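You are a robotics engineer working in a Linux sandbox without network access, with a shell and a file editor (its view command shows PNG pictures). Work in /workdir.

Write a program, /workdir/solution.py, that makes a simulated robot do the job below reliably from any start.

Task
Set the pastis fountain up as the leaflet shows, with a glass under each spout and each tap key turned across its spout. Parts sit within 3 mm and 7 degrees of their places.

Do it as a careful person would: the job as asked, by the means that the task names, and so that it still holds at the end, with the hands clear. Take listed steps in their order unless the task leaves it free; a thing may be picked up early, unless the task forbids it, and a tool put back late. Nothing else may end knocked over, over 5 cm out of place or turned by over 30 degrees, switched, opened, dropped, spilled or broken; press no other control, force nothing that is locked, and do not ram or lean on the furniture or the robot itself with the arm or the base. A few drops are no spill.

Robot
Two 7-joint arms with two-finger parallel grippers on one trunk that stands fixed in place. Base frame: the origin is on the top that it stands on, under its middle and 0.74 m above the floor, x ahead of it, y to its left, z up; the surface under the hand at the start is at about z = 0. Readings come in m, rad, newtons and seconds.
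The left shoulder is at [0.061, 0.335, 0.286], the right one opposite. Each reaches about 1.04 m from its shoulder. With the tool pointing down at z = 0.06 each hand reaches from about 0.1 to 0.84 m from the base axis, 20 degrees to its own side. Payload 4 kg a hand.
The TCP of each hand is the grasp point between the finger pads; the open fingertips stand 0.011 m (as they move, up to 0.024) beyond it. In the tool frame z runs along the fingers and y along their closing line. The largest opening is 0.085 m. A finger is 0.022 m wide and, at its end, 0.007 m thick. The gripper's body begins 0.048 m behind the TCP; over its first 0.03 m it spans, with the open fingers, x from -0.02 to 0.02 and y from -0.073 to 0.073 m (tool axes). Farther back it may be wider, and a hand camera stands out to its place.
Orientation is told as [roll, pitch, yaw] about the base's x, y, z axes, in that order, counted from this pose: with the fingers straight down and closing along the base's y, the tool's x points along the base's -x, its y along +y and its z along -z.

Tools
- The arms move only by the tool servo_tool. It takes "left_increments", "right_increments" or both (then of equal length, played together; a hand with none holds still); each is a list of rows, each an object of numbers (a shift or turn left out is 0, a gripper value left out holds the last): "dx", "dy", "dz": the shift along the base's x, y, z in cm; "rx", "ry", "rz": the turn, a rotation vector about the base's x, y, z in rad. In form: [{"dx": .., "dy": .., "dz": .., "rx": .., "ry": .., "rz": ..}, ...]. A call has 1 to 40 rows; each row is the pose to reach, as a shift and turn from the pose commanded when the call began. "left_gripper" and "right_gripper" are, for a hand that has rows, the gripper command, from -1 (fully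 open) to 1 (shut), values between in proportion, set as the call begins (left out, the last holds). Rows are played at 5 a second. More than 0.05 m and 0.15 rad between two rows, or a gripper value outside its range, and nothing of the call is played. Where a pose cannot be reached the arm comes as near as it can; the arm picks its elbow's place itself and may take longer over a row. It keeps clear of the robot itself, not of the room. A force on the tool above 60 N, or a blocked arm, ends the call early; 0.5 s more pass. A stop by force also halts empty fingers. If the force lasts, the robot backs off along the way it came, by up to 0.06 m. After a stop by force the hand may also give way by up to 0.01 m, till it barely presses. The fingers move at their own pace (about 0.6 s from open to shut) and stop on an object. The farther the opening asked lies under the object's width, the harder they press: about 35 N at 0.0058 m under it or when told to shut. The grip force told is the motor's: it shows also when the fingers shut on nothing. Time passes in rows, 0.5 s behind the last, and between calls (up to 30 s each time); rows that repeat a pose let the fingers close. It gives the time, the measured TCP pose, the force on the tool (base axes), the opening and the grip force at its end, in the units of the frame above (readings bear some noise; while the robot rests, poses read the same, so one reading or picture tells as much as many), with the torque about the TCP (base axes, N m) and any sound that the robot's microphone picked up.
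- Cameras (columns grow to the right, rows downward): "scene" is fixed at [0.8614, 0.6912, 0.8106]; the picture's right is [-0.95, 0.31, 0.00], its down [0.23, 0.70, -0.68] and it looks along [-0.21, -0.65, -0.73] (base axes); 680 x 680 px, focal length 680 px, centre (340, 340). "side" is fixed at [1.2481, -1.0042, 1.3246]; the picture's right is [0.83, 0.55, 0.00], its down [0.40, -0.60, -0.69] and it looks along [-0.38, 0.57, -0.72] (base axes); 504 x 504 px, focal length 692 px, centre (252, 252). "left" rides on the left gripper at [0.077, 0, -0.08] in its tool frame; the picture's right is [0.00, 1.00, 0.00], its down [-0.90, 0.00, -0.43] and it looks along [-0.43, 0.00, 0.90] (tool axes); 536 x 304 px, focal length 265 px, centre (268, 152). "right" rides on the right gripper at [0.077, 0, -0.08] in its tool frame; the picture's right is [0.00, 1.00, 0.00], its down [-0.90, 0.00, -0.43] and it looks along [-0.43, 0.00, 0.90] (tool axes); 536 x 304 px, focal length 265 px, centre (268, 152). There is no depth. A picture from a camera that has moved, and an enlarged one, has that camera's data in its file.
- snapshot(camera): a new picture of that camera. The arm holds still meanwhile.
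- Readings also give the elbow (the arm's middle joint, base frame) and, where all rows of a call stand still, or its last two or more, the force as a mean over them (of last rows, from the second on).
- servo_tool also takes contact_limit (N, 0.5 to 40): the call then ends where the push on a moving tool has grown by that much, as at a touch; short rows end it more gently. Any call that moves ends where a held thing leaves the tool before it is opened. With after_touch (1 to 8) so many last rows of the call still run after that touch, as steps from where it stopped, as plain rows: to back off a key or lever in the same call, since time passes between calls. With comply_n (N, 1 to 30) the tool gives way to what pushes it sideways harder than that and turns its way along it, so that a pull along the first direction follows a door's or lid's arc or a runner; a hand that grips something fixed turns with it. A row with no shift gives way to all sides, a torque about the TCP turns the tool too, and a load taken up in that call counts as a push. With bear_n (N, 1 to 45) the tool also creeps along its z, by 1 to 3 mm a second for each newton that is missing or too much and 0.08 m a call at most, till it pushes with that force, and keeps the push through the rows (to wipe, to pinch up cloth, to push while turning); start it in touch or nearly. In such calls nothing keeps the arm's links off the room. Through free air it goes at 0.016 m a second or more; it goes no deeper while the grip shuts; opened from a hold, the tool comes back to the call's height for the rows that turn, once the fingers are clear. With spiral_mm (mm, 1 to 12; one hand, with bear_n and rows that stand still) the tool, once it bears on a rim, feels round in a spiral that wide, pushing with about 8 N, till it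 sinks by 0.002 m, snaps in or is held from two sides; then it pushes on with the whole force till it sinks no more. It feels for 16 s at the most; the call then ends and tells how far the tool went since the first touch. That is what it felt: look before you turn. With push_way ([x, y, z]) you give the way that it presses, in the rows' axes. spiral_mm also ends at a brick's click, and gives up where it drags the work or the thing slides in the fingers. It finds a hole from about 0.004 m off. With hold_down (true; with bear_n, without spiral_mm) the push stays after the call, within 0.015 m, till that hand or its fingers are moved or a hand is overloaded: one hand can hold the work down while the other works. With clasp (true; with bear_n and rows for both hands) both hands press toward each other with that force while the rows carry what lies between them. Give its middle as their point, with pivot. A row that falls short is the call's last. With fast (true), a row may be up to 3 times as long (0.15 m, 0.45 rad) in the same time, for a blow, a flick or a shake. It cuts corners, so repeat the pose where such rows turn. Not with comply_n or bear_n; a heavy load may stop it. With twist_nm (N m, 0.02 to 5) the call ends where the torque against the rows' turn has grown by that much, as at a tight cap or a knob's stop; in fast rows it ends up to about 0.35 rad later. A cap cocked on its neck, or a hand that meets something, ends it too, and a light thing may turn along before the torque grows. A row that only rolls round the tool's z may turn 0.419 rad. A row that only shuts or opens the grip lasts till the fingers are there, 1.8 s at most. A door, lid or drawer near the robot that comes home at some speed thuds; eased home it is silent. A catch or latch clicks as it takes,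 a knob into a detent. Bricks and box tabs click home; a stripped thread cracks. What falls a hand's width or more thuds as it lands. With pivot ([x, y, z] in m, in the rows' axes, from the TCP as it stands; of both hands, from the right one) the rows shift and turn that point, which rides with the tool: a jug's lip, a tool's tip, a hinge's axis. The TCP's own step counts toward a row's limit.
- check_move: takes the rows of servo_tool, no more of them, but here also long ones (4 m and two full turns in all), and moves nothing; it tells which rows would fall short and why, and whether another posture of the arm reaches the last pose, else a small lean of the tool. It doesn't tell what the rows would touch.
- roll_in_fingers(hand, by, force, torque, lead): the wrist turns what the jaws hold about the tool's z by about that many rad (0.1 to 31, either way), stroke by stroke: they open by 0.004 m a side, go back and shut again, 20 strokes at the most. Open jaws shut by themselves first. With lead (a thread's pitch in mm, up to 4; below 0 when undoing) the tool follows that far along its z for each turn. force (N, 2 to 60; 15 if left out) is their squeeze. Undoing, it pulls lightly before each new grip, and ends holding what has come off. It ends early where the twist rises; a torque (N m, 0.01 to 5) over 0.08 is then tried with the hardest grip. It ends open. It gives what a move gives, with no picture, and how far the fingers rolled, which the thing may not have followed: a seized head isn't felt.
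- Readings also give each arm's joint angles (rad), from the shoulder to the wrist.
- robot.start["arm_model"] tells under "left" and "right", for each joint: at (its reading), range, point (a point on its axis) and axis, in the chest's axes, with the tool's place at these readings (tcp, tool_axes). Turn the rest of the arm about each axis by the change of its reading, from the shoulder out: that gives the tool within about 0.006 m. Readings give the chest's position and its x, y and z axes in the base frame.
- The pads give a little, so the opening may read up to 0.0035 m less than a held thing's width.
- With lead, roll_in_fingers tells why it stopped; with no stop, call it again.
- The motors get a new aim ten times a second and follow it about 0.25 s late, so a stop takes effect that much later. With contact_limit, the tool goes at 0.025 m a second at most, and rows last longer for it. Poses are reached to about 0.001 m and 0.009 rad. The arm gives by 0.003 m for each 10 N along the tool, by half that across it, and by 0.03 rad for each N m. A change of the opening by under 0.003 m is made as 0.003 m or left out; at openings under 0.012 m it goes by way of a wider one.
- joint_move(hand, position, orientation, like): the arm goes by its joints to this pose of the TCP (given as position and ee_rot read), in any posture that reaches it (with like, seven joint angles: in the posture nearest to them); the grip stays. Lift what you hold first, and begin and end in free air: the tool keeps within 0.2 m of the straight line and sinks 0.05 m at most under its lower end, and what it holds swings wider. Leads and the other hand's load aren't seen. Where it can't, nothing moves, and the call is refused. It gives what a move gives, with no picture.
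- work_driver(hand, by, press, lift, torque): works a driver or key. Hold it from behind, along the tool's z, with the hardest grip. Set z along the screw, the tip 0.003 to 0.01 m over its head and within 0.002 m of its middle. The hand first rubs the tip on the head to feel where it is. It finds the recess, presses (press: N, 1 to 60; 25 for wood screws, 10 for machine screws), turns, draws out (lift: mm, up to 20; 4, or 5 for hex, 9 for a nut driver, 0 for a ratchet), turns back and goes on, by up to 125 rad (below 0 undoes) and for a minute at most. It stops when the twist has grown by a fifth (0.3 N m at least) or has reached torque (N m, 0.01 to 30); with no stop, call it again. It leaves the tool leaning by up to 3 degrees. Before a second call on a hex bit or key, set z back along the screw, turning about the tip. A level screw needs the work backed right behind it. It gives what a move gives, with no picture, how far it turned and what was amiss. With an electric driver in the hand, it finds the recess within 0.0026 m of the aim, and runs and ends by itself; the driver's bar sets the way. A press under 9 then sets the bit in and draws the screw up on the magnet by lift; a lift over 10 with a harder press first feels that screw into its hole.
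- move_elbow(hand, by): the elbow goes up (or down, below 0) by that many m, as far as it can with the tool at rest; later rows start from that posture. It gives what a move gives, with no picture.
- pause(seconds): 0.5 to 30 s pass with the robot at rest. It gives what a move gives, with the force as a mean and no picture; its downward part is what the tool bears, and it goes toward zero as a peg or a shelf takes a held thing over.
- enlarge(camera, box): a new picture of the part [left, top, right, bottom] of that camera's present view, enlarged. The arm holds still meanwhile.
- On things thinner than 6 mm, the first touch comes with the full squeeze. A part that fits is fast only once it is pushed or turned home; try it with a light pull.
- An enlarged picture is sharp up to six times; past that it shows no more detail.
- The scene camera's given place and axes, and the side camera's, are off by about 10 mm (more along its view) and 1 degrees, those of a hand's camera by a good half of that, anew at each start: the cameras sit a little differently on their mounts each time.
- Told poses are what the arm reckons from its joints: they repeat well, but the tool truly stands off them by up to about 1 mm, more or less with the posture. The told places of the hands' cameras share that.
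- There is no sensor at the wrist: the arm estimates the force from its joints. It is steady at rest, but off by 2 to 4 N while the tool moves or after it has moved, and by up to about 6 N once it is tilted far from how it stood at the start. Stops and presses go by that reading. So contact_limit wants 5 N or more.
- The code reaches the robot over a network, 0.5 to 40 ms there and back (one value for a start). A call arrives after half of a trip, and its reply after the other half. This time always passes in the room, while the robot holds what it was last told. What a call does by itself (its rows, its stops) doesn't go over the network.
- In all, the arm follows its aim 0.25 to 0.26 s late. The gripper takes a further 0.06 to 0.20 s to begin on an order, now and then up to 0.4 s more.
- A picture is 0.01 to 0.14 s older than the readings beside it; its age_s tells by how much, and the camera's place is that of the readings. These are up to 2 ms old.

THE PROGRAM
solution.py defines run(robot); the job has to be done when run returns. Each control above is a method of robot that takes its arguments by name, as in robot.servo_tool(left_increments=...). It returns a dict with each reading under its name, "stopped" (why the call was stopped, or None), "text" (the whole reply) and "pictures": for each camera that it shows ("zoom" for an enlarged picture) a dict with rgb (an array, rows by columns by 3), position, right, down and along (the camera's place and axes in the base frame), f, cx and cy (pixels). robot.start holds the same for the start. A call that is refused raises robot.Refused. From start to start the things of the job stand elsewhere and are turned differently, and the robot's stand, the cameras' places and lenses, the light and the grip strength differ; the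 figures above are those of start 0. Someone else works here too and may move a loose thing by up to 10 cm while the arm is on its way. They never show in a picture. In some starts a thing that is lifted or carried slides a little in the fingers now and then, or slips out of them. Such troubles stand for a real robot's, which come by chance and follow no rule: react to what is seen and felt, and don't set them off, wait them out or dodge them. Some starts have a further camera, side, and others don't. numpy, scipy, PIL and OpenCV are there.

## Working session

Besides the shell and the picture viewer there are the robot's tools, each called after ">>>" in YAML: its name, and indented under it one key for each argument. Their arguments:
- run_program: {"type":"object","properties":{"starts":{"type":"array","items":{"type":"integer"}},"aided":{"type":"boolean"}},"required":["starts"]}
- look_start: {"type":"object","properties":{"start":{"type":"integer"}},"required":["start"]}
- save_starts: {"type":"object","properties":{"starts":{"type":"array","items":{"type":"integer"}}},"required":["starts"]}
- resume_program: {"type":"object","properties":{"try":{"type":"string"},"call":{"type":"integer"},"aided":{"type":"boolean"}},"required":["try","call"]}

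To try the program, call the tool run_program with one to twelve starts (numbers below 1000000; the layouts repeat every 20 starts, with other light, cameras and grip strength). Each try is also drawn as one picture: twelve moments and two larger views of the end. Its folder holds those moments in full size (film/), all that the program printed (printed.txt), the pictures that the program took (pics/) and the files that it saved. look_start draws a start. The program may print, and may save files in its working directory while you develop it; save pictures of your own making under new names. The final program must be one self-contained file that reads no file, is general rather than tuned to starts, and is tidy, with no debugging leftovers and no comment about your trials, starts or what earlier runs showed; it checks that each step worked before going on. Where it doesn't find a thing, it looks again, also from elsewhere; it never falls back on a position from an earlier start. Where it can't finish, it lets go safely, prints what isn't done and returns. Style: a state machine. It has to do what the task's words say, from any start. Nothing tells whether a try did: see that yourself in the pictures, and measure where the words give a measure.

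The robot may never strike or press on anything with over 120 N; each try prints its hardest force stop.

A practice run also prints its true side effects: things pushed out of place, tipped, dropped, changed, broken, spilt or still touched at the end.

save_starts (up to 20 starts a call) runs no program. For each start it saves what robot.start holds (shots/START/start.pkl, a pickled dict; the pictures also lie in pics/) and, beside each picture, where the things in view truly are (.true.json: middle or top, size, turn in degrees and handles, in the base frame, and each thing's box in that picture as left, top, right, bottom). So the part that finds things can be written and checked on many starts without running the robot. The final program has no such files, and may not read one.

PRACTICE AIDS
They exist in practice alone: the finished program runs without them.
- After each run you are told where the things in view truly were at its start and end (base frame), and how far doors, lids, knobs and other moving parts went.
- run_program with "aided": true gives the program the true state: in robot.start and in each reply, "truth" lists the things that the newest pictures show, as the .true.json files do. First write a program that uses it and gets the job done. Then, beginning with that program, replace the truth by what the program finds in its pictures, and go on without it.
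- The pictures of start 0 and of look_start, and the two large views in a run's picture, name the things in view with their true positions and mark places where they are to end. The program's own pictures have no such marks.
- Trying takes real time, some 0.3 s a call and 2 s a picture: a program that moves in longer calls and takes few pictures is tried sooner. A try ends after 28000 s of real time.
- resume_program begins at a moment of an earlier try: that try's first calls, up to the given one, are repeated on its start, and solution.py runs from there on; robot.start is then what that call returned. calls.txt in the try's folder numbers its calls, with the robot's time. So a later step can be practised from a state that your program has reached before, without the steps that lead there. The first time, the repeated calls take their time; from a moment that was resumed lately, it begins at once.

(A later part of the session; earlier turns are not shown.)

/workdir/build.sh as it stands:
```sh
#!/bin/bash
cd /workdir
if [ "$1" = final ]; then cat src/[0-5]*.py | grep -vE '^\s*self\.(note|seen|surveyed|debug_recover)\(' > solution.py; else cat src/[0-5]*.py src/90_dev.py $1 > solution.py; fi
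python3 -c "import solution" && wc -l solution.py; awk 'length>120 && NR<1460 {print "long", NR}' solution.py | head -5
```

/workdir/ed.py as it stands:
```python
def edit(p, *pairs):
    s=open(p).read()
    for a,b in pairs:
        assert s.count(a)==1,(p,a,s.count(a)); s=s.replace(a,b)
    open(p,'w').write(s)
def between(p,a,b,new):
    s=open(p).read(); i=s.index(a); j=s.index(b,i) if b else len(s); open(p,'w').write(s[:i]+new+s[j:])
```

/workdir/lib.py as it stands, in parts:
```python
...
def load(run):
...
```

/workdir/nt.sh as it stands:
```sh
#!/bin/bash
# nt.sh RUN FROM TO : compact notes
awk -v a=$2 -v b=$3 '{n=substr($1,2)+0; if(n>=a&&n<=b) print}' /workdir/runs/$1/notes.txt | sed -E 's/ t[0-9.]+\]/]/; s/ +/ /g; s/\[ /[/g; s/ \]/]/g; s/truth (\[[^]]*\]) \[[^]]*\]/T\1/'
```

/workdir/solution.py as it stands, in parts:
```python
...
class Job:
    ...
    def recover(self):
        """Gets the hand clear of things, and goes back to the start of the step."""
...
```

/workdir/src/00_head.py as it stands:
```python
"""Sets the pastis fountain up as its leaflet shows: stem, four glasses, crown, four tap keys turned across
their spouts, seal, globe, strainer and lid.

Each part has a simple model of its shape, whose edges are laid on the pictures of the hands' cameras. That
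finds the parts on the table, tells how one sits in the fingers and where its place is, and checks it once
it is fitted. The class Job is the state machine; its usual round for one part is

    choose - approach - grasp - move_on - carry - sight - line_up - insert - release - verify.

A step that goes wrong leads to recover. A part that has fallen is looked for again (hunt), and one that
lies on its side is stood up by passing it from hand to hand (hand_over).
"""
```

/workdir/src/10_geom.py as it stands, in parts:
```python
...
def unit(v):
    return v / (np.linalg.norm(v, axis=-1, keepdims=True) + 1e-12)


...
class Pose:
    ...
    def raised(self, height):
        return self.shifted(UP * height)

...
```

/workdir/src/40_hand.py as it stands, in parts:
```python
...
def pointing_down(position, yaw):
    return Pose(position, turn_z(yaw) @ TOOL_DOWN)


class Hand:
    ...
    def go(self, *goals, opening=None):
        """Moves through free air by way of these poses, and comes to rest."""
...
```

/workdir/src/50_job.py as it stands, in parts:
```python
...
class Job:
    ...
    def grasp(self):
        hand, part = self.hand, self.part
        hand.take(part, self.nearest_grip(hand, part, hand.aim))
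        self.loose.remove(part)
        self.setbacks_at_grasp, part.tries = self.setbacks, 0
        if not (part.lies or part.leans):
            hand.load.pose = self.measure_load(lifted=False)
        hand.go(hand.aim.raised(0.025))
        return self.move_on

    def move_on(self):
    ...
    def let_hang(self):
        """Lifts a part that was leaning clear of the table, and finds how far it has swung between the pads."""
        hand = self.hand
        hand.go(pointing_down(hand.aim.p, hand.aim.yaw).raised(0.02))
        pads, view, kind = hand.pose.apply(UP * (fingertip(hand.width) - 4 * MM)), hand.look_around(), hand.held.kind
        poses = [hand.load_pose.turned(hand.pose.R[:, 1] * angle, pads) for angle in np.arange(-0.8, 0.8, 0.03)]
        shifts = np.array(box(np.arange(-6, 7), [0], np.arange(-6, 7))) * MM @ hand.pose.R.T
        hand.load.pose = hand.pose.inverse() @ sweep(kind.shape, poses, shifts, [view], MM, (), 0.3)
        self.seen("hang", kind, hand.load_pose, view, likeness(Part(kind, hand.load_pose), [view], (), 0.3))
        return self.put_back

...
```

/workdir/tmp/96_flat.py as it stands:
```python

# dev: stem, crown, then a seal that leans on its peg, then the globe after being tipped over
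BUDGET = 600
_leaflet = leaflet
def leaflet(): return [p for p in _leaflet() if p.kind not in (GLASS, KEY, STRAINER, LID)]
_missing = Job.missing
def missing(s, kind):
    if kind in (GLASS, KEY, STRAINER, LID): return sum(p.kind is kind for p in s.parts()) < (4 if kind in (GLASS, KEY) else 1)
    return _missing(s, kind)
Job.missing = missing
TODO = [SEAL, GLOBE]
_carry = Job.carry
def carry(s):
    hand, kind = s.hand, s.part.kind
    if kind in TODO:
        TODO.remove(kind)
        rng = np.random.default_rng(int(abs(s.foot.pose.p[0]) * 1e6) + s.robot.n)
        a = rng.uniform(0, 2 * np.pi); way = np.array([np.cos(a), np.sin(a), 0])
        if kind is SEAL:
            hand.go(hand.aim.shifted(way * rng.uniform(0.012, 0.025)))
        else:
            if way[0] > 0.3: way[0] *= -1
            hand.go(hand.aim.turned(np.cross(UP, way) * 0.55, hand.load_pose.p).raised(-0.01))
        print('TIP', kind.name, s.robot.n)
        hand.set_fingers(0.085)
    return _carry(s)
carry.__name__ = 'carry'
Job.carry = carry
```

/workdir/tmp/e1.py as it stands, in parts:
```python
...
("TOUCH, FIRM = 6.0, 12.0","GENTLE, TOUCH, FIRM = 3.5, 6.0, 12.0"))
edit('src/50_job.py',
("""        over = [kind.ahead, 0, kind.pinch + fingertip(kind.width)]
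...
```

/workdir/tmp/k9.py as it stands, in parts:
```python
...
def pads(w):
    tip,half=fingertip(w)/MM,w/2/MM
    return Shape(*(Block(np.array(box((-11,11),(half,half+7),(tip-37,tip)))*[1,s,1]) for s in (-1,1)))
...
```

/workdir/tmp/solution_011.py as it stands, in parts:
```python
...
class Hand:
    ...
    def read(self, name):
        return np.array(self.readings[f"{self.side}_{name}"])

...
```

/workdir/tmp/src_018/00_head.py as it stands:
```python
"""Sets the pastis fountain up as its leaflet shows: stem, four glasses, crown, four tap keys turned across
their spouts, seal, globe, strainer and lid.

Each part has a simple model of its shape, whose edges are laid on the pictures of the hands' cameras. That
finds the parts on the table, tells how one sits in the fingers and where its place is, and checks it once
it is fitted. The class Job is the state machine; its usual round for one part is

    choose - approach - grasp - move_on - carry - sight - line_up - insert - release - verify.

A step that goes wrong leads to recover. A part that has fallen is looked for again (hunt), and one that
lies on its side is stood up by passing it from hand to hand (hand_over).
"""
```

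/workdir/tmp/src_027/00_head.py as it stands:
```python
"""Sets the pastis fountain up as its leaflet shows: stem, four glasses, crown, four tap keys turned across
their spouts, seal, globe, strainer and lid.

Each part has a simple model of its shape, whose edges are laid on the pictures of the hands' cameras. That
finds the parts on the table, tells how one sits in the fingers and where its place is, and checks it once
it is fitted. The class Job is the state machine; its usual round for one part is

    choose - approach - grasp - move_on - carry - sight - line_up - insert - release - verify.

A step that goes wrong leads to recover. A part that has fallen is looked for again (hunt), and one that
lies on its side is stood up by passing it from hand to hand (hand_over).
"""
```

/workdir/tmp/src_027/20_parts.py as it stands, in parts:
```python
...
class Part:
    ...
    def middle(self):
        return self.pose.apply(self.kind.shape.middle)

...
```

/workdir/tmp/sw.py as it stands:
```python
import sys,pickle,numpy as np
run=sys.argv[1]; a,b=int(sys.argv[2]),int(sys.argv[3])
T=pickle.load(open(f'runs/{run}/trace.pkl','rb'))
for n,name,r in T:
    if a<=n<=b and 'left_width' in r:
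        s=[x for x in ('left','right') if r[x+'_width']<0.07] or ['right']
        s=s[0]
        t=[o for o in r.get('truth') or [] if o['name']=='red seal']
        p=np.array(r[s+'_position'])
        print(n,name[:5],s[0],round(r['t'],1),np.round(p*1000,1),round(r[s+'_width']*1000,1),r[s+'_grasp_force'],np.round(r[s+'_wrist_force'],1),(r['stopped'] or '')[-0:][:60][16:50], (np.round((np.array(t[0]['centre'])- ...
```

```bash
cd /workdir && for s in 0 3 4; do echo == $s; ./nt.sh 027_start$s 100 240 | grep -E 'hang|insert|study|check|load' | cut -c1-175; done
```

```text
== 0
[108] study seal 1.07 [0.4742 -0.309 0.0212] -81.7 t30.3 T[0.473, -0.31, 0.025] 89.0 30 err [-0.1 0.7 -1.6]
[119] hang seal 0.95 [0.4708 -0.3098 0.0706] -81.3 t8.5 T[0.466, -0.311, 0.069] 87.0 5 err [4.4 1.1 4.]
[133] load seal 0.95 [0.5127 -0.1781 0.0117] -0.1 t0.5 moved [0.06 -0.18 -0.09] [0.3 0.1 -0.] T[0.513, -0.179, 0.015] 166.0 0 err [-0.3 0.9 -0.8]
[138] load seal 0.89 [0.5828 0.045 0.1669] -0.2 t1.1 moved [0.69 -1.49 -2.06] [-1. -0.7 -0.] T[0.582, 0.046, 0.172] 166.0 0 err [0.8 -1. -2.6]
[140] load seal 0.95 [0.5826 0.0468 0.1555] -0.2 t0.4 moved [0.03 -0.1 -0.16] [-0.3 -0.3 -0.] T[0.582, 0.048, 0.161] 166.0 1 err [0.5 -1.2 -3.]
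[141] insert [0.7232 0.3588 2.5844]
[144] check seal 1.09 [0.5826 0.0475 0.1322] 81.7 t0.1 moved [-0.01 0.59 -0.73] [0.1 0. -0.] T[0.583, 0.047, 0.136] 166.0 0 err [-0.3 0.5 -1.3]
[147] check crown 1.02 [0.5837 0.0451 0.1083] 81.5 t0.1 moved [1.37 -2.06 0.3] [-0.1 -0.1 -0.2] T[0.583, 0.046, 0.131] 81.0 0 err [0.6 -0.9 0.3]
[150] check crown 1.1 [0.5822 0.0471 0.1079] 81.7 t0.2 moved [-0.06 -0.1 -0.11] [0. -0.2 0.1] T[0.583, 0.046, 0.131] 81.0 0 err [-0.8 1.1 -0.1]
[159] load globe 0.93 [0.5225 0.2975 0.0119] -0.0 t0.7 moved [-0.36 0.24 0.13] [0.3 0.7 -0.] T[0.523, 0.299, 0.067] 86.0 1 err [0.1 -1.7 -0.1]
[171] study globe 0.88 [0.5221 0.2742 0.0297] -22.9 t53.7 T[0.504, 0.235, 0.063] 20.0 54 err [0.2 -1.4 -0.7]
[175] study globe 0.45 [0.4561 0.2654 0.037] 62.3 t84.1 T[0.504, 0.235, 0.063] 20.0 54 err [0.6 5.2 -20.4]
[187] hang globe 0.73 [0.4861 0.1927 0.028] -23.5 t3.0 T[0.486, 0.192, 0.085] 32.0 4 err [-1. -2. -2.]
[200] load globe 0.9 [0.514 0.31 0.0119] 0.1 t0.6 moved [0.32 -0.1 -0.01] [-0. 0.4 0.] T[0.514, 0.311, 0.067] 56.0 1 err [0.5 -1.1 -0.2]
[205] load globe 0.98 [0.5825 0.0443 0.1689] 0.1 t0.2 moved [-0.16 -0.09 0.05] [-0. 0.1 -0.] T[0.582, 0.046, 0.224] 56.0 0 err [0.8 -1.7 -0.1]
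[207] load globe 0.98 [0.5837 0.0445 0.1554] 0.1 t0.3 moved [0.03 -0.02 0.03] [-0. -0. -0.] T[0.583, 0.046, 0.211] 56.0 0 err [0.5 -1.3 -0.6]
[208] insert [0.2961 -0.28 0.0692]
[211] check globe 1.02 [0.5836 0.0446 0.1377] 81.4 t0.0 moved [0.27 -0.51 -0.23] [0. -0. -0.] T[0.583, 0.046, 0.193] 56.0 0 err [0.6 -1.4 -0.3]
[213] check crown 0.87 [0.5836 0.0451 0.1077] 81.4 t0.1 moved [1.27 -2.04 -0.24] [-0. -0. -0.2] T[0.583, 0.046, 0.131] 81.0 0 err [0.5 -0.9 -0.3]
[216] check crown 0.86 [0.5821 0.0471 0.1076] 81.7 t0.2 moved [-0.16 -0.1 -0.35] [-0. -0.2 0.1] T[0.583, 0.046, 0.131] 81.0 0 err [-0.9 1.1 -0.4]
== 3
[103] study seal 1.1 [0.4805 -0.287 0.0202] 160.2 t25.2 T[0.48, -0.286, 0.023] 95.0 25 err [0.8 0.1 -0.5]
[115] hang seal 1.1 [0.4825 -0.2772 0.0598] 160.8 t2.8 T[0.483, -0.28, 0.066] 93.0 0 err [-0.5 2.7 -3.7]
[130] load seal 1.02 [0.5069 -0.1745 0.0122] 0.2 t0.1 moved [0.34 0.21 0.05] [-0. -0.1 -0.] T[0.507, -0.176, 0.014] -67.0 0 err [-0.1 1.5 0.7]
[141] study seal 1.13 [0.5059 -0.1742 0.0119] -0.0 t0.0 T[0.506, -0.175, 0.015] -67.0 0 err [-0.1 0.8 -0.6]
[151] load seal 1.01 [0.5071 -0.1729 0.012] -0.3 t0.2 moved [0.07 0.57 0.07] [-0.1 -0.1 0.] T[0.507, -0.174, 0.014] -68.0 0 err [0.1 1.1 0.5]
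[156] load seal 0.89 [0.577 0.0442 0.1692] 0.2 t0.3 moved [-0.27 0.39 0.55] [0.4 0.1 -0.] T[0.577, 0.043, 0.171] -67.0 0 err [-0. 1.2 0.7]
[158] load seal 0.99 [0.5765 0.0447 0.1561] 0.1 t0.6 moved [-0.09 0.27 0.37] [0.3 0.1 -0.] T[0.577, 0.043, 0.158] -67.0 0 err [-0.5 1.7 0.6]
[159] insert [0.1255 0.7475 2.5452]
[162] check seal 1.03 [0.5774 0.0435 0.1327] 85.7 t0.1 moved [0.67 -0.55 -0.29] [0.1 0. -0.] T[0.578, 0.043, 0.136] -68.0 0 err [-0.6 0.5 -0.8]
[165] check crown 1.07 [0.5763 0.0436 0.1081] 85.5 t0.2 moved [-0.65 -0.25 0.1] [-0.1 -0.1 -0.4] T[0.577, 0.043, 0.131] 86.0 0 err [-0.8 0.6 0.1]
[168] check crown 1.13 [0.5768 0.0438 0.1081] 85.7 t0.1 moved [-0.09 0.02 0.07] [0. -0.1 -0.3] T[0.577, 0.043, 0.131] 86.0 0 err [-0.2 0.8 0.1]
[177] load globe 0.98 [0.4679 0.3018 0.0119] 0.1 t0.3 moved [-0.21 -0.23 0.01] [-0.2 -0.5 0.] T[0.468, 0.301, 0.067] 90.0 0 err [-0.3 0.9 -0.1]
[190] study globe 0.94 [0.4987 0.3052 0.0295] 135.0 t54.4 T[0.531, 0.336, 0.062] 141.0 54 err [-0. 0.2 -0.5]
[203] hang globe 0.85 [0.5285 0.3341 0.0422] 134.3 t31.0 T[0.548, 0.352, 0.091] 144.0 28 err [0.9 1.8 -1.6]
[217] load globe 1.0 [0.5053 0.3452 0.0118] -90.2 t0.3 moved [-0.25 0.18 -0.13] [-0.3 -0.3 -0.] T[0.506, 0.345, 0.067] -80.0 0 err [-1. 0.3 -0.2]
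[222] load globe 0.99 [0.5761 0.0431 0.169] -89.9 t0.3 moved [-0.01 -0.13 -0.01] [-0. -0. 0.] T[0.577, 0.043, 0.224] -79.0 0 err [-0.8 0.3 0.]
[226] load globe 1.0 [0.5765 0.0439 0.1564] -89.9 t0.3 moved [0.04 0.05 -0.03] [0. -0. -0.] T[0.577, 0.044, 0.212] -79.0 0 err [-0.4 0.1 -0.6]
[227] insert [-0.2667 1.0014 -0.0089]
[230] check globe 1.0 [0.5766 0.0441 0.1377] 85.6 t0.1 moved [0.18 0.63 -0.33] [-0.1 -0.1 0.] T[0.577, 0.044, 0.193] -79.0 0 err [-0.5 0.2 -0.3]
[232] check crown 0.8 [0.5763 0.0438 0.1082] 85.6 t0.1 moved [-0.61 0.02 0.18] [-0.1 -0.1 -0.4] T[0.577, 0.043, 0.131] 86.0 0 err [-0.7 0.9 0.2]
[235] check crown 0.93 [0.5766 0.0438 0.108] 85.7 t0.1 moved [-0.33 -0.03 0.] [-0. -0.1 -0.2] T[0.577, 0.043, 0.131] 86.0 0 err [-0.5 0.8 0.]
== 4
[105] study seal 0.97 [0.4635 -0.33 0.0193] -86.2 t27.6 T[0.462, -0.33, 0.022] 88.0 28 err [0.4 -0. -0.4]
[116] hang seal 0.88 [0.4524 -0.3306 0.0594] -86.3 t6.3 T[0.454, -0.33, 0.065] 88.0 2 err [-1.3 -0.6 -3.1]
[128] load seal 0.9 [0.5383 -0.184 0.0118] 0.1 t0.5 moved [0.1 -0.09 -0.1] [0.4 0.2 -0.] T[0.539, -0.184, 0.015] 174.0 0 err [-0.7 0. -0.7]
[133] load seal 0.95 [0.6093 0.052 0.1676] 0.0 t0.9 moved [0.48 -0.96 -1.46] [-0.8 -0.4 -0.] T[0.609, 0.053, 0.172] 174.0 0 err [0.3 -1. -1.9]
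[135] load seal 0.93 [0.6088 0.0531 0.1553] 0.0 t0.4 moved [0.11 -0.23 -0.3] [-0.4 -0.2 0.] T[0.608, 0.054, 0.16] 174.0 1 err [0.8 -0.9 -2.2]
[136] insert [-0.163 0.1284 3.1409]
[139] check seal 1.01 [0.6081 0.0538 0.1327] 1.6 t0.1 moved [-0.56 0.52 -0.32] [-0. 0.1 -0.] T[0.608, 0.054, 0.136] 175.0 0 err [0.1 -0.2 -0.8]
[142] check crown 1.09 [0.6073 0.0524 0.1075] 1.7 t0.1 moved [-1.93 -1.02 -0.48] [-0.1 0. -0.1] T[0.609, 0.053, 0.131] 92.0 0 err [-1.7 -0.6 -0.5]
[145] check crown 1.09 [0.6084 0.0529 0.108] 1.6 t0.1 moved [-0.85 -0.51 -0.04] [0.1 0. -0.2] T[0.609, 0.053, 0.131] 92.0 0 err [-0.6 -0.1 -0.]
[154] load globe 0.97 [0.4866 0.2827 0.012] -0.2 t0.5 moved [-0.59 0.77 0.11] [-0.2 -0.3 -0.] T[0.488, 0.283, 0.067] 96.0 1 err [-1.8 -0. -0.]
[167] study globe 0.88 [0.4894 0.3029 0.0297] 177.0 t54.2 T[0.494, 0.348, 0.062] 106.0 54 err [-2.1 -0.6 -0.1]
[171] study globe 0.88 [0.4894 0.3034 0.0295] 175.2 t53.8 T[0.494, 0.348, 0.062] 106.0 54 err [-2.1 -0.3 -0.]
[175] study globe 0.65 [0.4854 0.2947 0.0438] 172.6 t71.7 T[0.494, 0.348, 0.062] 106.0 54 err [-2.4 -1.5 -0.9]
[185] hang globe 0.87 [0.4935 0.384 0.0259] 176.9 t6.6 T[0.494, 0.389, 0.084] 98.0 8 err [-0. 1.3 -3.4]
[200] load globe 0.95 [0.5369 0.3354 0.0121] 0.1 t0.3 moved [-0.67 -0.3 0.15] [-0.2 -0.2 0.] T[0.539, 0.336, 0.067] -79.0 0 err [-2.2 -0.3 0.1]
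[205] load globe 0.96 [0.6078 0.0523 0.1686] 0.0 t0.0 moved [0.11 -0. -0.04] [-0. -0. -0.] T[0.609, 0.053, 0.224] -79.0 0 err [-1.1 -0.7 -0.4]
[207] load globe 1.01 [0.6073 0.0533 0.156] 0.0 t0.0 moved [-0. 0.04 0.] [0. -0. -0.] T[0.609, 0.054, 0.211] -79.0 0 err [-1.7 -0.7 0.]
[208] insert [0.569 0.1125 -0.034]
[211] check globe 1.01 [0.6076 0.0528 0.1378] 1.7 t0.1 moved [0.73 0.35 -0.15] [0. 0.1 -0.] T[0.609, 0.053, 0.193] -79.0 0 err [-1.3 -0.2 -0.2]
[213] check crown 0.83 [0.6072 0.0526 0.1077] 1.6 t0.1 moved [-1.98 -0.8 -0.27] [0. 0.1 -0.1] T[0.609, 0.053, 0.131] 92.0 0 err [-1.7 -0.4 -0.3]
[216] check crown 0.93 [0.6084 0.053 0.1082] 1.6 t0.1 moved [-0.78 -0.44 0.17] [0.1 0.1 -0.2] T[0.609, 0.053, 0.131] 92.0 0 err [-0.6 -0.1 0.2]
```

```bash
cd /workdir && cat > tmp/e2.py <<'E'
from ed import *
edit('src/50_job.py',
("""        hand.go(hand.aim.raised(0.025))
        return self.move_on
""","""        if not part.leans:
            hand.go(hand.aim.raised(0.025))
        return self.move_on
"""),
("""        \"\"\"Lifts a part that was leaning clear of the table, and finds how far it has swung between the pads.\"\"\"
        hand = self.hand
        hand.go(pointing_down(hand.aim.p, hand.aim.yaw).raised(0.02))
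""","""        \"\"\"Lifts a part that was leaning, and finds how far it has swung between the pads.
        The hand goes over the part's middle, so that it swings on the spot and not into its neighbours.\"\"\"
        hand = self.hand
        over = pointing_down([*self.part.middle[:2], hand.aim.p[2] + 0.03], hand.aim.yaw)
        hand.go(over, over.raised(0.015))
"""))
s=open('tmp/96_flat.py').read()
s=s.replace("            if way[0] > 0.3: way[0] *= -1\n","            way = unit(np.array([way[0] * 0.4, 1, 0]))\n")
open('tmp/96_flat.py','w').write(s)
E
PYTHONPATH=. python3 tmp/e2.py && ./build.sh tmp/96_flat.py; python3 tmp/sw.py 027_start3 126 131; python3 tmp/sw.py 027_start3 146 154;  python3 tmp/sw.py 027_start0 128 135
```

```text
1640 solution.py
126 servo r 256.4 [ 507.  -174.6   35.5] 37.7 3.6 [0.1 0.1 3.6]  (array([  0.,  -0., -20.]), 0)
127 servo r 257.3 [ 507.  -174.6   35.4] 37.7 3.4 [0.5 0.3 3.7]  (array([  0.,  -0., -20.]), 0)
128 servo r 258.2 [ 506.4 -175.3   35.8] 34.3 14.3 [0.4 0.6 4.6]  (array([ -0.,  -1., -21.]), 0)
129 servo r 259.8 [ 506.8 -175.3   35.7] 34.8 5.4 [-0.5  0.5  4.7]  (array([  0.,  -1., -22.]), 0)
131 servo r 260.8 [ 506.7 -175.5   59.7] 32.8 0.1 [0.5 0.7 0. ]  (right hand): the held thing left (array([ -1.,   1., -45.]), 0)
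146 servo r 313.1 [ 506.3 -174.1   35. ] 58.0 0.0 [0.6 0.2 0.9]  (array([ -0.,  -1., -20.]), 0)
147 servo r 314.2 [ 506.6 -174.    35.5] 38.0 3.2 [2.3 0.7 2.6]  (array([  0.,   0., -20.]), 0)
148 servo r 315.1 [ 506.6 -174.    35.5] 38.0 3.0 [2.7 1.  2.2]  (array([  0.,   0., -20.]), 0)
149 servo r 316.0 [ 506.1 -173.8   35.8] 33.3 16.4 [ 1.3 -0.3  3.5]  (array([ -0.,  -0., -22.]), 0)
150 servo r 316.8 [ 506.9 -173.6   35.6] 35.6 9.1 [1.1 0.9 2.5]  (right hand): the held thing left (array([  0.,  -0., -22.]), 0)
152 servo r 318.0 [ 506.7 -173.5   60.6] 34.8 9.0 [0.4 0.1 0.3]  (array([  0.,  -1., -22.]), 0)
153 servo r 322.5 [589.9  11.3 198.9] 34.8 8.6 [0.1 0.6 0.7]  (array([  0.,  -0., -21.]), 0)
128 servo r 251.7 [ 512.8 -177.9   34.5] 58.0 0.0 [-0.2 -0.2  2.1]  (array([ -1.,  -1., -20.]), 0)
129 servo r 252.8 [ 512.7 -177.8   35.4] 35.7 27.3 [-0.1  0.2  2.2]  (array([  0.,  -1., -20.]), 0)
130 servo r 253.6 [ 512.6 -177.9   35.3] 40.3 1.5 [-0.2  0.2  1.8]  (right hand): the held thing left (array([  0.,  -1., -20.]), 0)
131 servo r 254.8 [ 512.7 -177.8   35.8] 36.0 11.2 [-0.3  0.2  2.1]  (array([  0.,  -1., -21.]), 0)
132 servo r 255.8 [ 512.7 -177.8   35.8] 35.7 11.6 [-0.3  0.2  1.8]  (array([  0.,  -1., -21.]), 0)
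134 servo r 257.0 [ 512.8 -177.3   60.5] 35.7 10.7 [-0.3  0.3 -2.3]  (array([  0.,  -1., -20.]), 0)
135 servo r 261.5 [595.7  14.6 198.9] 35.7 11.1 [-1.4 -1.   0.5]  (array([  0.,  -1., -21.]), 0)
```

>>> run_program:
  starts: [9,4,3]
  aided: true

```text
start 9: the program ran to its end; ended at 484 s after 226 calls; force stops 0; side effects: none; picture: runs/028_start9/film.png
truly, at the start (base frame, m): fountain foot middle [0.568, 0.049, 0.021], turned 87.0 degrees; fountain stem middle [0.687, -0.133, 0.063], turned 95.0 degrees; pastis glass middle [0.502, 0.431, 0.049], turned 87.0 degrees; pastis glass middle [0.702, -0.311, 0.049], turned 95.0 degrees; pastis glass middle [0.695, -0.221, 0.049], turned 95.0 degrees; pastis glass middle [0.592, 0.427, 0.049], turned 87.0 degrees; tap crown middle [0.548, -0.183, 0.035], turned 95.0 degrees; tap key middle [0.712, 0.426, 0.033], turned 87.0 degrees; tap key middle [0.619, -0.312, 0.033], turned 95.0 degrees; tap key middle [0.559, -0.317, 0.033], turned 95.0 degrees; tap key middle [0.679, 0.367, 0.033], turned 87.0 degrees; red seal middle [0.488, -0.313, 0.025], turned 95.0 degrees; glass globe middle [0.52, 0.295, 0.067], turned 87.0 degrees; ice strainer middle [0.63, 0.255, 0.033], turned 87.0 degrees; fountain lid middle [0.71, 0.295, 0.03], turned 87.0 degrees; fountain leaflet middle [0.295, -0.163, 0.133], turned 96.0 degrees
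truly, at the end (base frame, m): fountain foot middle [0.568, 0.049, 0.021], turned 87.0 degrees; fountain stem middle [0.569, 0.049, 0.071], turned 87.0 degrees; pastis glass middle [0.501, 0.432, 0.049], turned 85.0 degrees; pastis glass middle [0.705, -0.31, 0.049], turned 94.0 degrees; pastis glass middle [0.699, -0.22, 0.049], turned 94.0 degrees; pastis glass middle [0.592, 0.427, 0.049], turned 87.0 degrees; tap crown middle [0.569, 0.049, 0.131], turned -3.0 degrees; tap key middle [0.712, 0.426, 0.033], turned 87.0 degrees; tap key middle [0.622, -0.31, 0.033], turned 95.0 degrees; tap key middle [0.563, -0.315, 0.033], turned 93.0 degrees; tap key middle [0.679, 0.367, 0.033], turned 87.0 degrees; red seal middle [0.568, 0.049, 0.136], turned 179.0 degrees; glass globe middle [0.569, 0.049, 0.193], turned -101.0 degrees; ice strainer middle [0.63, 0.255, 0.033], turned 87.0 degrees; fountain lid middle [0.71, 0.295, 0.03], turned 87.0 degrees; dark fountain parts board middle [0.602, 0.336, 0.015], turned 87.0 degrees
approach: the crown is not where it was
   at call 71
TIP seal 111
carry: the seal has left the fingers
   at call 112
   |135| stopped in row 11 (right hand): the force on the tool changed by as much as was asked; the commanded pose now lies on the row's line, as far along as the tool got
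TIP globe 173
carry: the globe has left the fingers
   at call 174
The fountain is set up.

start 4: the program ran to its end; ended at 435 s after 212 calls; force stops 0; side effects: none; picture: runs/028_start4/film.png
truly, at the start (base frame, m): fountain foot middle [0.609, 0.053, 0.021], turned 92.0 degrees; fountain stem middle [0.687, -0.153, 0.063], turned 93.0 degrees; pastis glass middle [0.449, 0.414, 0.049], turned 96.0 degrees; pastis glass middle [0.696, -0.331, 0.049], turned 93.0 degrees; pastis glass middle [0.692, -0.241, 0.049], turned 93.0 degrees; pastis glass middle [0.539, 0.424, 0.049], turned 96.0 degrees; tap crown middle [0.546, -0.198, 0.035], turned 93.0 degrees; tap key middle [0.658, 0.441, 0.033], turned 96.0 degrees; tap key middle [0.613, -0.33, 0.033], turned 93.0 degrees; tap key middle [0.553, -0.333, 0.033], turned 93.0 degrees; tap key middle [0.634, 0.379, 0.033], turned 96.0 degrees; red seal middle [0.483, -0.327, 0.025], turned 93.0 degrees; glass globe middle [0.489, 0.283, 0.067], turned 96.0 degrees; ice strainer middle [0.604, 0.26, 0.033], turned 96.0 degrees; fountain lid middle [0.677, 0.312, 0.03], turned 96.0 degrees; fountain leaflet middle [0.299, -0.123, 0.133], turned 94.0 degrees
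truly, at the end (base frame, m): fountain foot middle [0.609, 0.053, 0.021], turned 92.0 degrees; fountain stem middle [0.61, 0.053, 0.071], turned 91.0 degrees; pastis glass middle [0.45, 0.416, 0.049], turned 100.0 degrees; pastis glass middle [0.696, -0.331, 0.049], turned 93.0 degrees; pastis glass middle [0.692, -0.241, 0.049], turned 93.0 degrees; pastis glass middle [0.539, 0.424, 0.049], turned 96.0 degrees; tap crown middle [0.609, 0.053, 0.131], turned 92.0 degrees; tap key middle [0.658, 0.441, 0.033], turned 96.0 degrees; tap key middle [0.613, -0.33, 0.033], turned 93.0 degrees; tap key middle [0.553, -0.333, 0.033], turned 93.0 degrees; tap key middle [0.634, 0.379, 0.033], turned 96.0 degrees; red seal middle [0.608, 0.054, 0.136], turned 162.0 degrees; glass globe middle [0.61, 0.053, 0.193], turned -21.0 degrees; ice strainer middle [0.604, 0.26, 0.033], turned 96.0 degrees; fountain lid middle [0.677, 0.312, 0.03], turned 96.0 degrees; dark fountain parts board middle [0.563, 0.336, 0.015], turned 96.0 degrees
TIP seal 94
carry: the seal has left the fingers
   at call 95
TIP globe 155
carry: the globe has left the fingers
   at call 156
The fountain is set up.

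start 3: the program ran to its end; ended at 394 s after 193 calls; force stops 0; side effects: none; picture: runs/028_start3/film.png
truly, at the start (base frame, m): fountain foot middle [0.577, 0.043, 0.021], turned 86.0 degrees; fountain stem middle [0.69, -0.145, 0.063], turned 90.0 degrees; pastis glass middle [0.444, 0.436, 0.049], turned 90.0 degrees; pastis glass middle [0.69, -0.323, 0.049], turned 90.0 degrees; pastis glass middle [0.69, -0.233, 0.049], turned 90.0 degrees; pastis glass middle [0.534, 0.436, 0.049], turned 90.0 degrees; tap crown middle [0.547, -0.183, 0.035], turned 90.0 degrees; tap key middle [0.654, 0.44, 0.033], turned 90.0 degrees; tap key middle [0.607, -0.318, 0.033], turned 90.0 degrees; tap key middle [0.547, -0.318, 0.033], turned 90.0 degrees; tap key middle [0.624, 0.381, 0.033], turned 90.0 degrees; red seal middle [0.477, -0.308, 0.025], turned 90.0 degrees; glass globe middle [0.469, 0.301, 0.067], turned 90.0 degrees; ice strainer middle [0.58, 0.266, 0.033], turned 90.0 degrees; fountain lid middle [0.659, 0.309, 0.03], turned 90.0 degrees; fountain leaflet middle [0.294, -0.144, 0.133], turned 98.0 degrees
truly, at the end (base frame, m): fountain foot middle [0.577, 0.043, 0.021], turned 86.0 degrees; fountain stem middle [0.576, 0.043, 0.071], turned 86.0 degrees; pastis glass middle [0.444, 0.436, 0.049], turned 90.0 degrees; pastis glass middle [0.69, -0.323, 0.049], turned 90.0 degrees; pastis glass middle [0.69, -0.233, 0.049], turned 90.0 degrees; pastis glass middle [0.534, 0.436, 0.049], turned 90.0 degrees; tap crown middle [0.576, 0.043, 0.131], turned 86.0 degrees; tap key middle [0.654, 0.44, 0.033], turned 90.0 degrees; tap key middle [0.607, -0.318, 0.033], turned 90.0 degrees; tap key middle [0.547,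 -0.318, 0.033], turned 90.0 degrees; tap key middle [0.624, 0.381, 0.033], turned 90.0 degrees; red seal middle [0.577, 0.042, 0.136], turned -49.0 degrees; glass globe middle [0.577, 0.043, 0.193], turned 89.0 degrees; ice strainer middle [0.58, 0.266, 0.033], turned 90.0 degrees; fountain lid middle [0.659, 0.309, 0.03], turned 90.0 degrees; dark fountain parts board middle [0.549, 0.346, 0.015], turned 90.0 degrees
TIP seal 94
carry: the seal has left the fingers
   at call 95
   |112| stopped in row 1 (right hand): the held thing left the tool; the commanded pose is now the measured one
TIP globe 157
carry: the globe has left the fingers
   at call 158
The fountain is set up.
```

```bash
cd /workdir && python3 - <<'E'
import pickle,numpy as np
T=pickle.load(open('runs/028_start9/trace.pkl','rb')); last=None
for n,name,r in T:
    for o in r.get('truth') or []:
        if o['name']=='tap key' and abs(o['centre'][0]-0.56)<0.02 and o['centre'][1]<0:
            if o['centre']!=last: print(n,name,o['centre'],o['yaw'])
            last=o['centre']
E
./nt.sh 028_start9 66 140 | cut -c1-170; python3 tmp/sw.py 028_start9 124 137
```

```text
1 servo_tool [0.559, -0.317, 0.033] 95.0
128 servo_tool [0.559, -0.317, 0.032] 95.0
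129 servo_tool [0.562, -0.315, 0.032] 93.0
131 servo_tool [0.563, -0.315, 0.033] 93.0
135 servo_tool [0.563, -0.315, 0.032] 93.0
136 servo_tool [0.563, -0.315, 0.033] 93.0
[66] insert [0.2742 0.5031 -0.0219]
[69] check stem 1.14 [0.5695 0.0486 0.0199] 87.0 t0.1 moved [0.29 0.03 0.14] [-0.1 -0. 0.1] T[0.569, 0.049, 0.071] 87.0 0 err [0.5 -0.3 -0.1]
[71] examine crown 0.05 [0.5546 -0.1794 0.012] 1.1 t0.0 T[0.606, -0.208, 0.035] 94.0 0 err [-51.4 28.6 -0.]
[71] recover at [0.5483 -0.1829 0.1029] 0.0607 0.1
[81] study crown 1.07 [0.6277 -0.2178 0.012] 3.6 t0.0 T[0.627, -0.218, 0.035] 94.0 0 err [0.6 0.2 -0.]
[83] examine crown 1.13 [0.6273 -0.2178 0.012] 3.6 t0.0 T[0.627, -0.218, 0.035] 94.0 0 err [0.3 0.2 -0.]
[85] examine crown 1.09 [0.6274 -0.2179 0.012] 3.6 t0.0 T[0.627, -0.218, 0.035] 94.0 0 err [0.4 0.1 -0.]
[89] load crown 1.08 [0.6264 -0.2178 0.0118] 3.6 t0.2 moved [-0.85 -0.02 -0.05] [-0.2 0.1 -0.1] T[0.626, -0.218, 0.035] 94.0 0 err [0.4 0.2 -0.2]
[93] sight stem 1.13 [0.5695 0.0485 0.0197] 87.2 t0.0 moved [-0.02 -0.16 -0.] [0. -0. 0.] T[0.569, 0.049, 0.071] 87.0 0 err [0.5 -0.5 -0.3]
[95] load crown 1.09 [0.5693 0.0494 0.1363] -93.1 t0.4 moved [-0.04 -0.05 0.02] [0. 0.1 -0.] T[0.569, 0.049, 0.159] -3.0 0 err [0.5 0.3 0.3]
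[97] load crown 1.06 [0.5691 0.0486 0.1235] -93.1 t0.1 moved [0. 0.03 0.03] [-0. -0. -0.] T[0.568, 0.049, 0.147] -3.0 0 err [1.1 -0.4 -0.5]
[98] insert [-0.2078 0.0519 0.3811]
[101] check crown 1.12 [0.5693 0.0488 0.1076] 86.9 t0.1 moved [-0.15 0.27 -0.4] [0. 0.1 -0.1] T[0.569, 0.049, 0.131] -3.0 0 err [0.3 -0.2 -0.4]
[103] examine seal 1.1 [0.489 -0.3132 0.022] 0.0 t0.0 T[0.488, -0.313, 0.025] 95.0 0 err [1. -0.2 -0.5]
[105] examine seal 1.07 [0.4892 -0.313 0.022] 0.0 t0.0 T[0.488, -0.313, 0.025] 95.0 0 err [1.2 -0. -0.5]
[109] load seal 0.92 [0.4892 -0.3125 0.022] 0.0 t0.3 moved [0.35 0.58 -0.] [0.5 -0.2 0.] T[0.489, -0.312, 0.025] 95.0 1 err [0.2 -0.5 -0.5]
[112] recover at [0.4657 -0.3096 0.0669] 0.0851 0.1
[122] study seal 1.03 [0.4628 -0.3113 0.0161] -85.3 t26.2 T[0.461, -0.311, 0.019] 96.0 25 err [0.7 -0.4 -0.7]
[125] examine seal 1.02 [0.4625 -0.3111 0.0161] -85.3 t26.2 T[0.461, -0.311, 0.019] 96.0 25 err [0.4 -0.3 -0.7]
[127] examine seal 0.98 [0.4626 -0.3111 0.0161] -85.3 t26.2 T[0.461, -0.311, 0.019] 96.0 25 err [0.5 -0.3 -0.7]
[132] hang seal 0.95 [0.4554 -0.3123 0.0578] -85.8 t45.4 T[0.459, -0.312, 0.064] 101.0 31 err [-1.8 -0.1 -4.4]
[139] examine seal 1.09 [0.5021 -0.1713 0.012] -0.0 t0.0 T[0.501, -0.171, 0.015] 178.0 0 err [1.1 -0.3 -0.5]
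124 servo r 279.0 [ 454.  -312.    83.4] 58.1 0.1 [ 4.6  2.1 -2.1]  (array([  7.,   1., -64.]), 25)
126 servo r 280.3 [ 440.7 -313.5   61.3] 58.1 0.0 [ 2.5  0.  -1.2]  (array([ 20.,   3., -42.]), 25)
128 servo r 283.2 [ 453.7 -312.4   33.9] 58.5 0.1 [3.4 2.7 0.9]  (array([  7.,   1., -16.]), 25)
129 servo r 284.3 [ 453.5 -311.1   36. ] 39.2 4.5 [-0.5  3.8  5.3]  (array([  4.,   0., -15.]), 12)
130 servo r 285.3 [ 453.5 -311.1   36.1] 39.2 4.2 [-0.9  3.6  4.7]  (array([  4.,   0., -15.]), 12)
131 servo r 287.4 [ 462.2 -311.6   79.3] 39.2 4.8 [1.9 2.3 1.6]  (array([ -3.,  -0., -15.]), 31)
133 servo r 293.0 [ 496.6 -192.5   71.3] 39.2 4.8 [2.8 4.1 1.6]  (array([  0.,   9., -13.]), 18)
134 servo r 294.6 [ 500.  -182.3   64.2] 39.2 4.6 [4.  4.4 1.5]  (array([  0.,   9., -13.]), 20)
135 servo r 297.5 [ 499.9 -182.    36. ] 36.3 12.0 [6.2 2.8 3. ] 1 (right hand): the force on the t (array([  0.,   9., -13.]), 20)
136 servo r 298.2 [ 499.8 -182.    35.9] 58.8 0.2 [6.4 2.8 2.3]  (array([  1.,  11., -21.]), 0)
137 servo r 299.3 [ 500.3 -217.8   71.4] 58.8 0.0 [4.1 5.1 1.1]  (array([  1.,  47., -56.]), 0)
```

```bash
cd /workdir && python3 - <<'E'
from ed import *
edit('src/00_head.py',
("""A step that goes wrong leads to recover. A part that has fallen is looked for again (hunt), and one that
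lies on its side is stood up by passing it from hand to hand (hand_over).
""","""A step that goes wrong leads to recover. A part that has fallen or been moved is looked for again (hunt).
One that lies on its side is stood up by passing it from hand to hand (hand_over); one that leans is lifted,
set down upright and taken anew (let_hang, put_back).
"""))
E
./build.sh final && cp solution.py tmp/final_v2.py && python3 -m pyflakes solution.py 2>&1 | head; awk 'length>120{print NR}' solution.py; grep -nE 'note|seen\(|surveyed|debug|pickle|open\(' solution.py | head
```

```text
1550 solution.py
python3.13: No module named pyflakes
```

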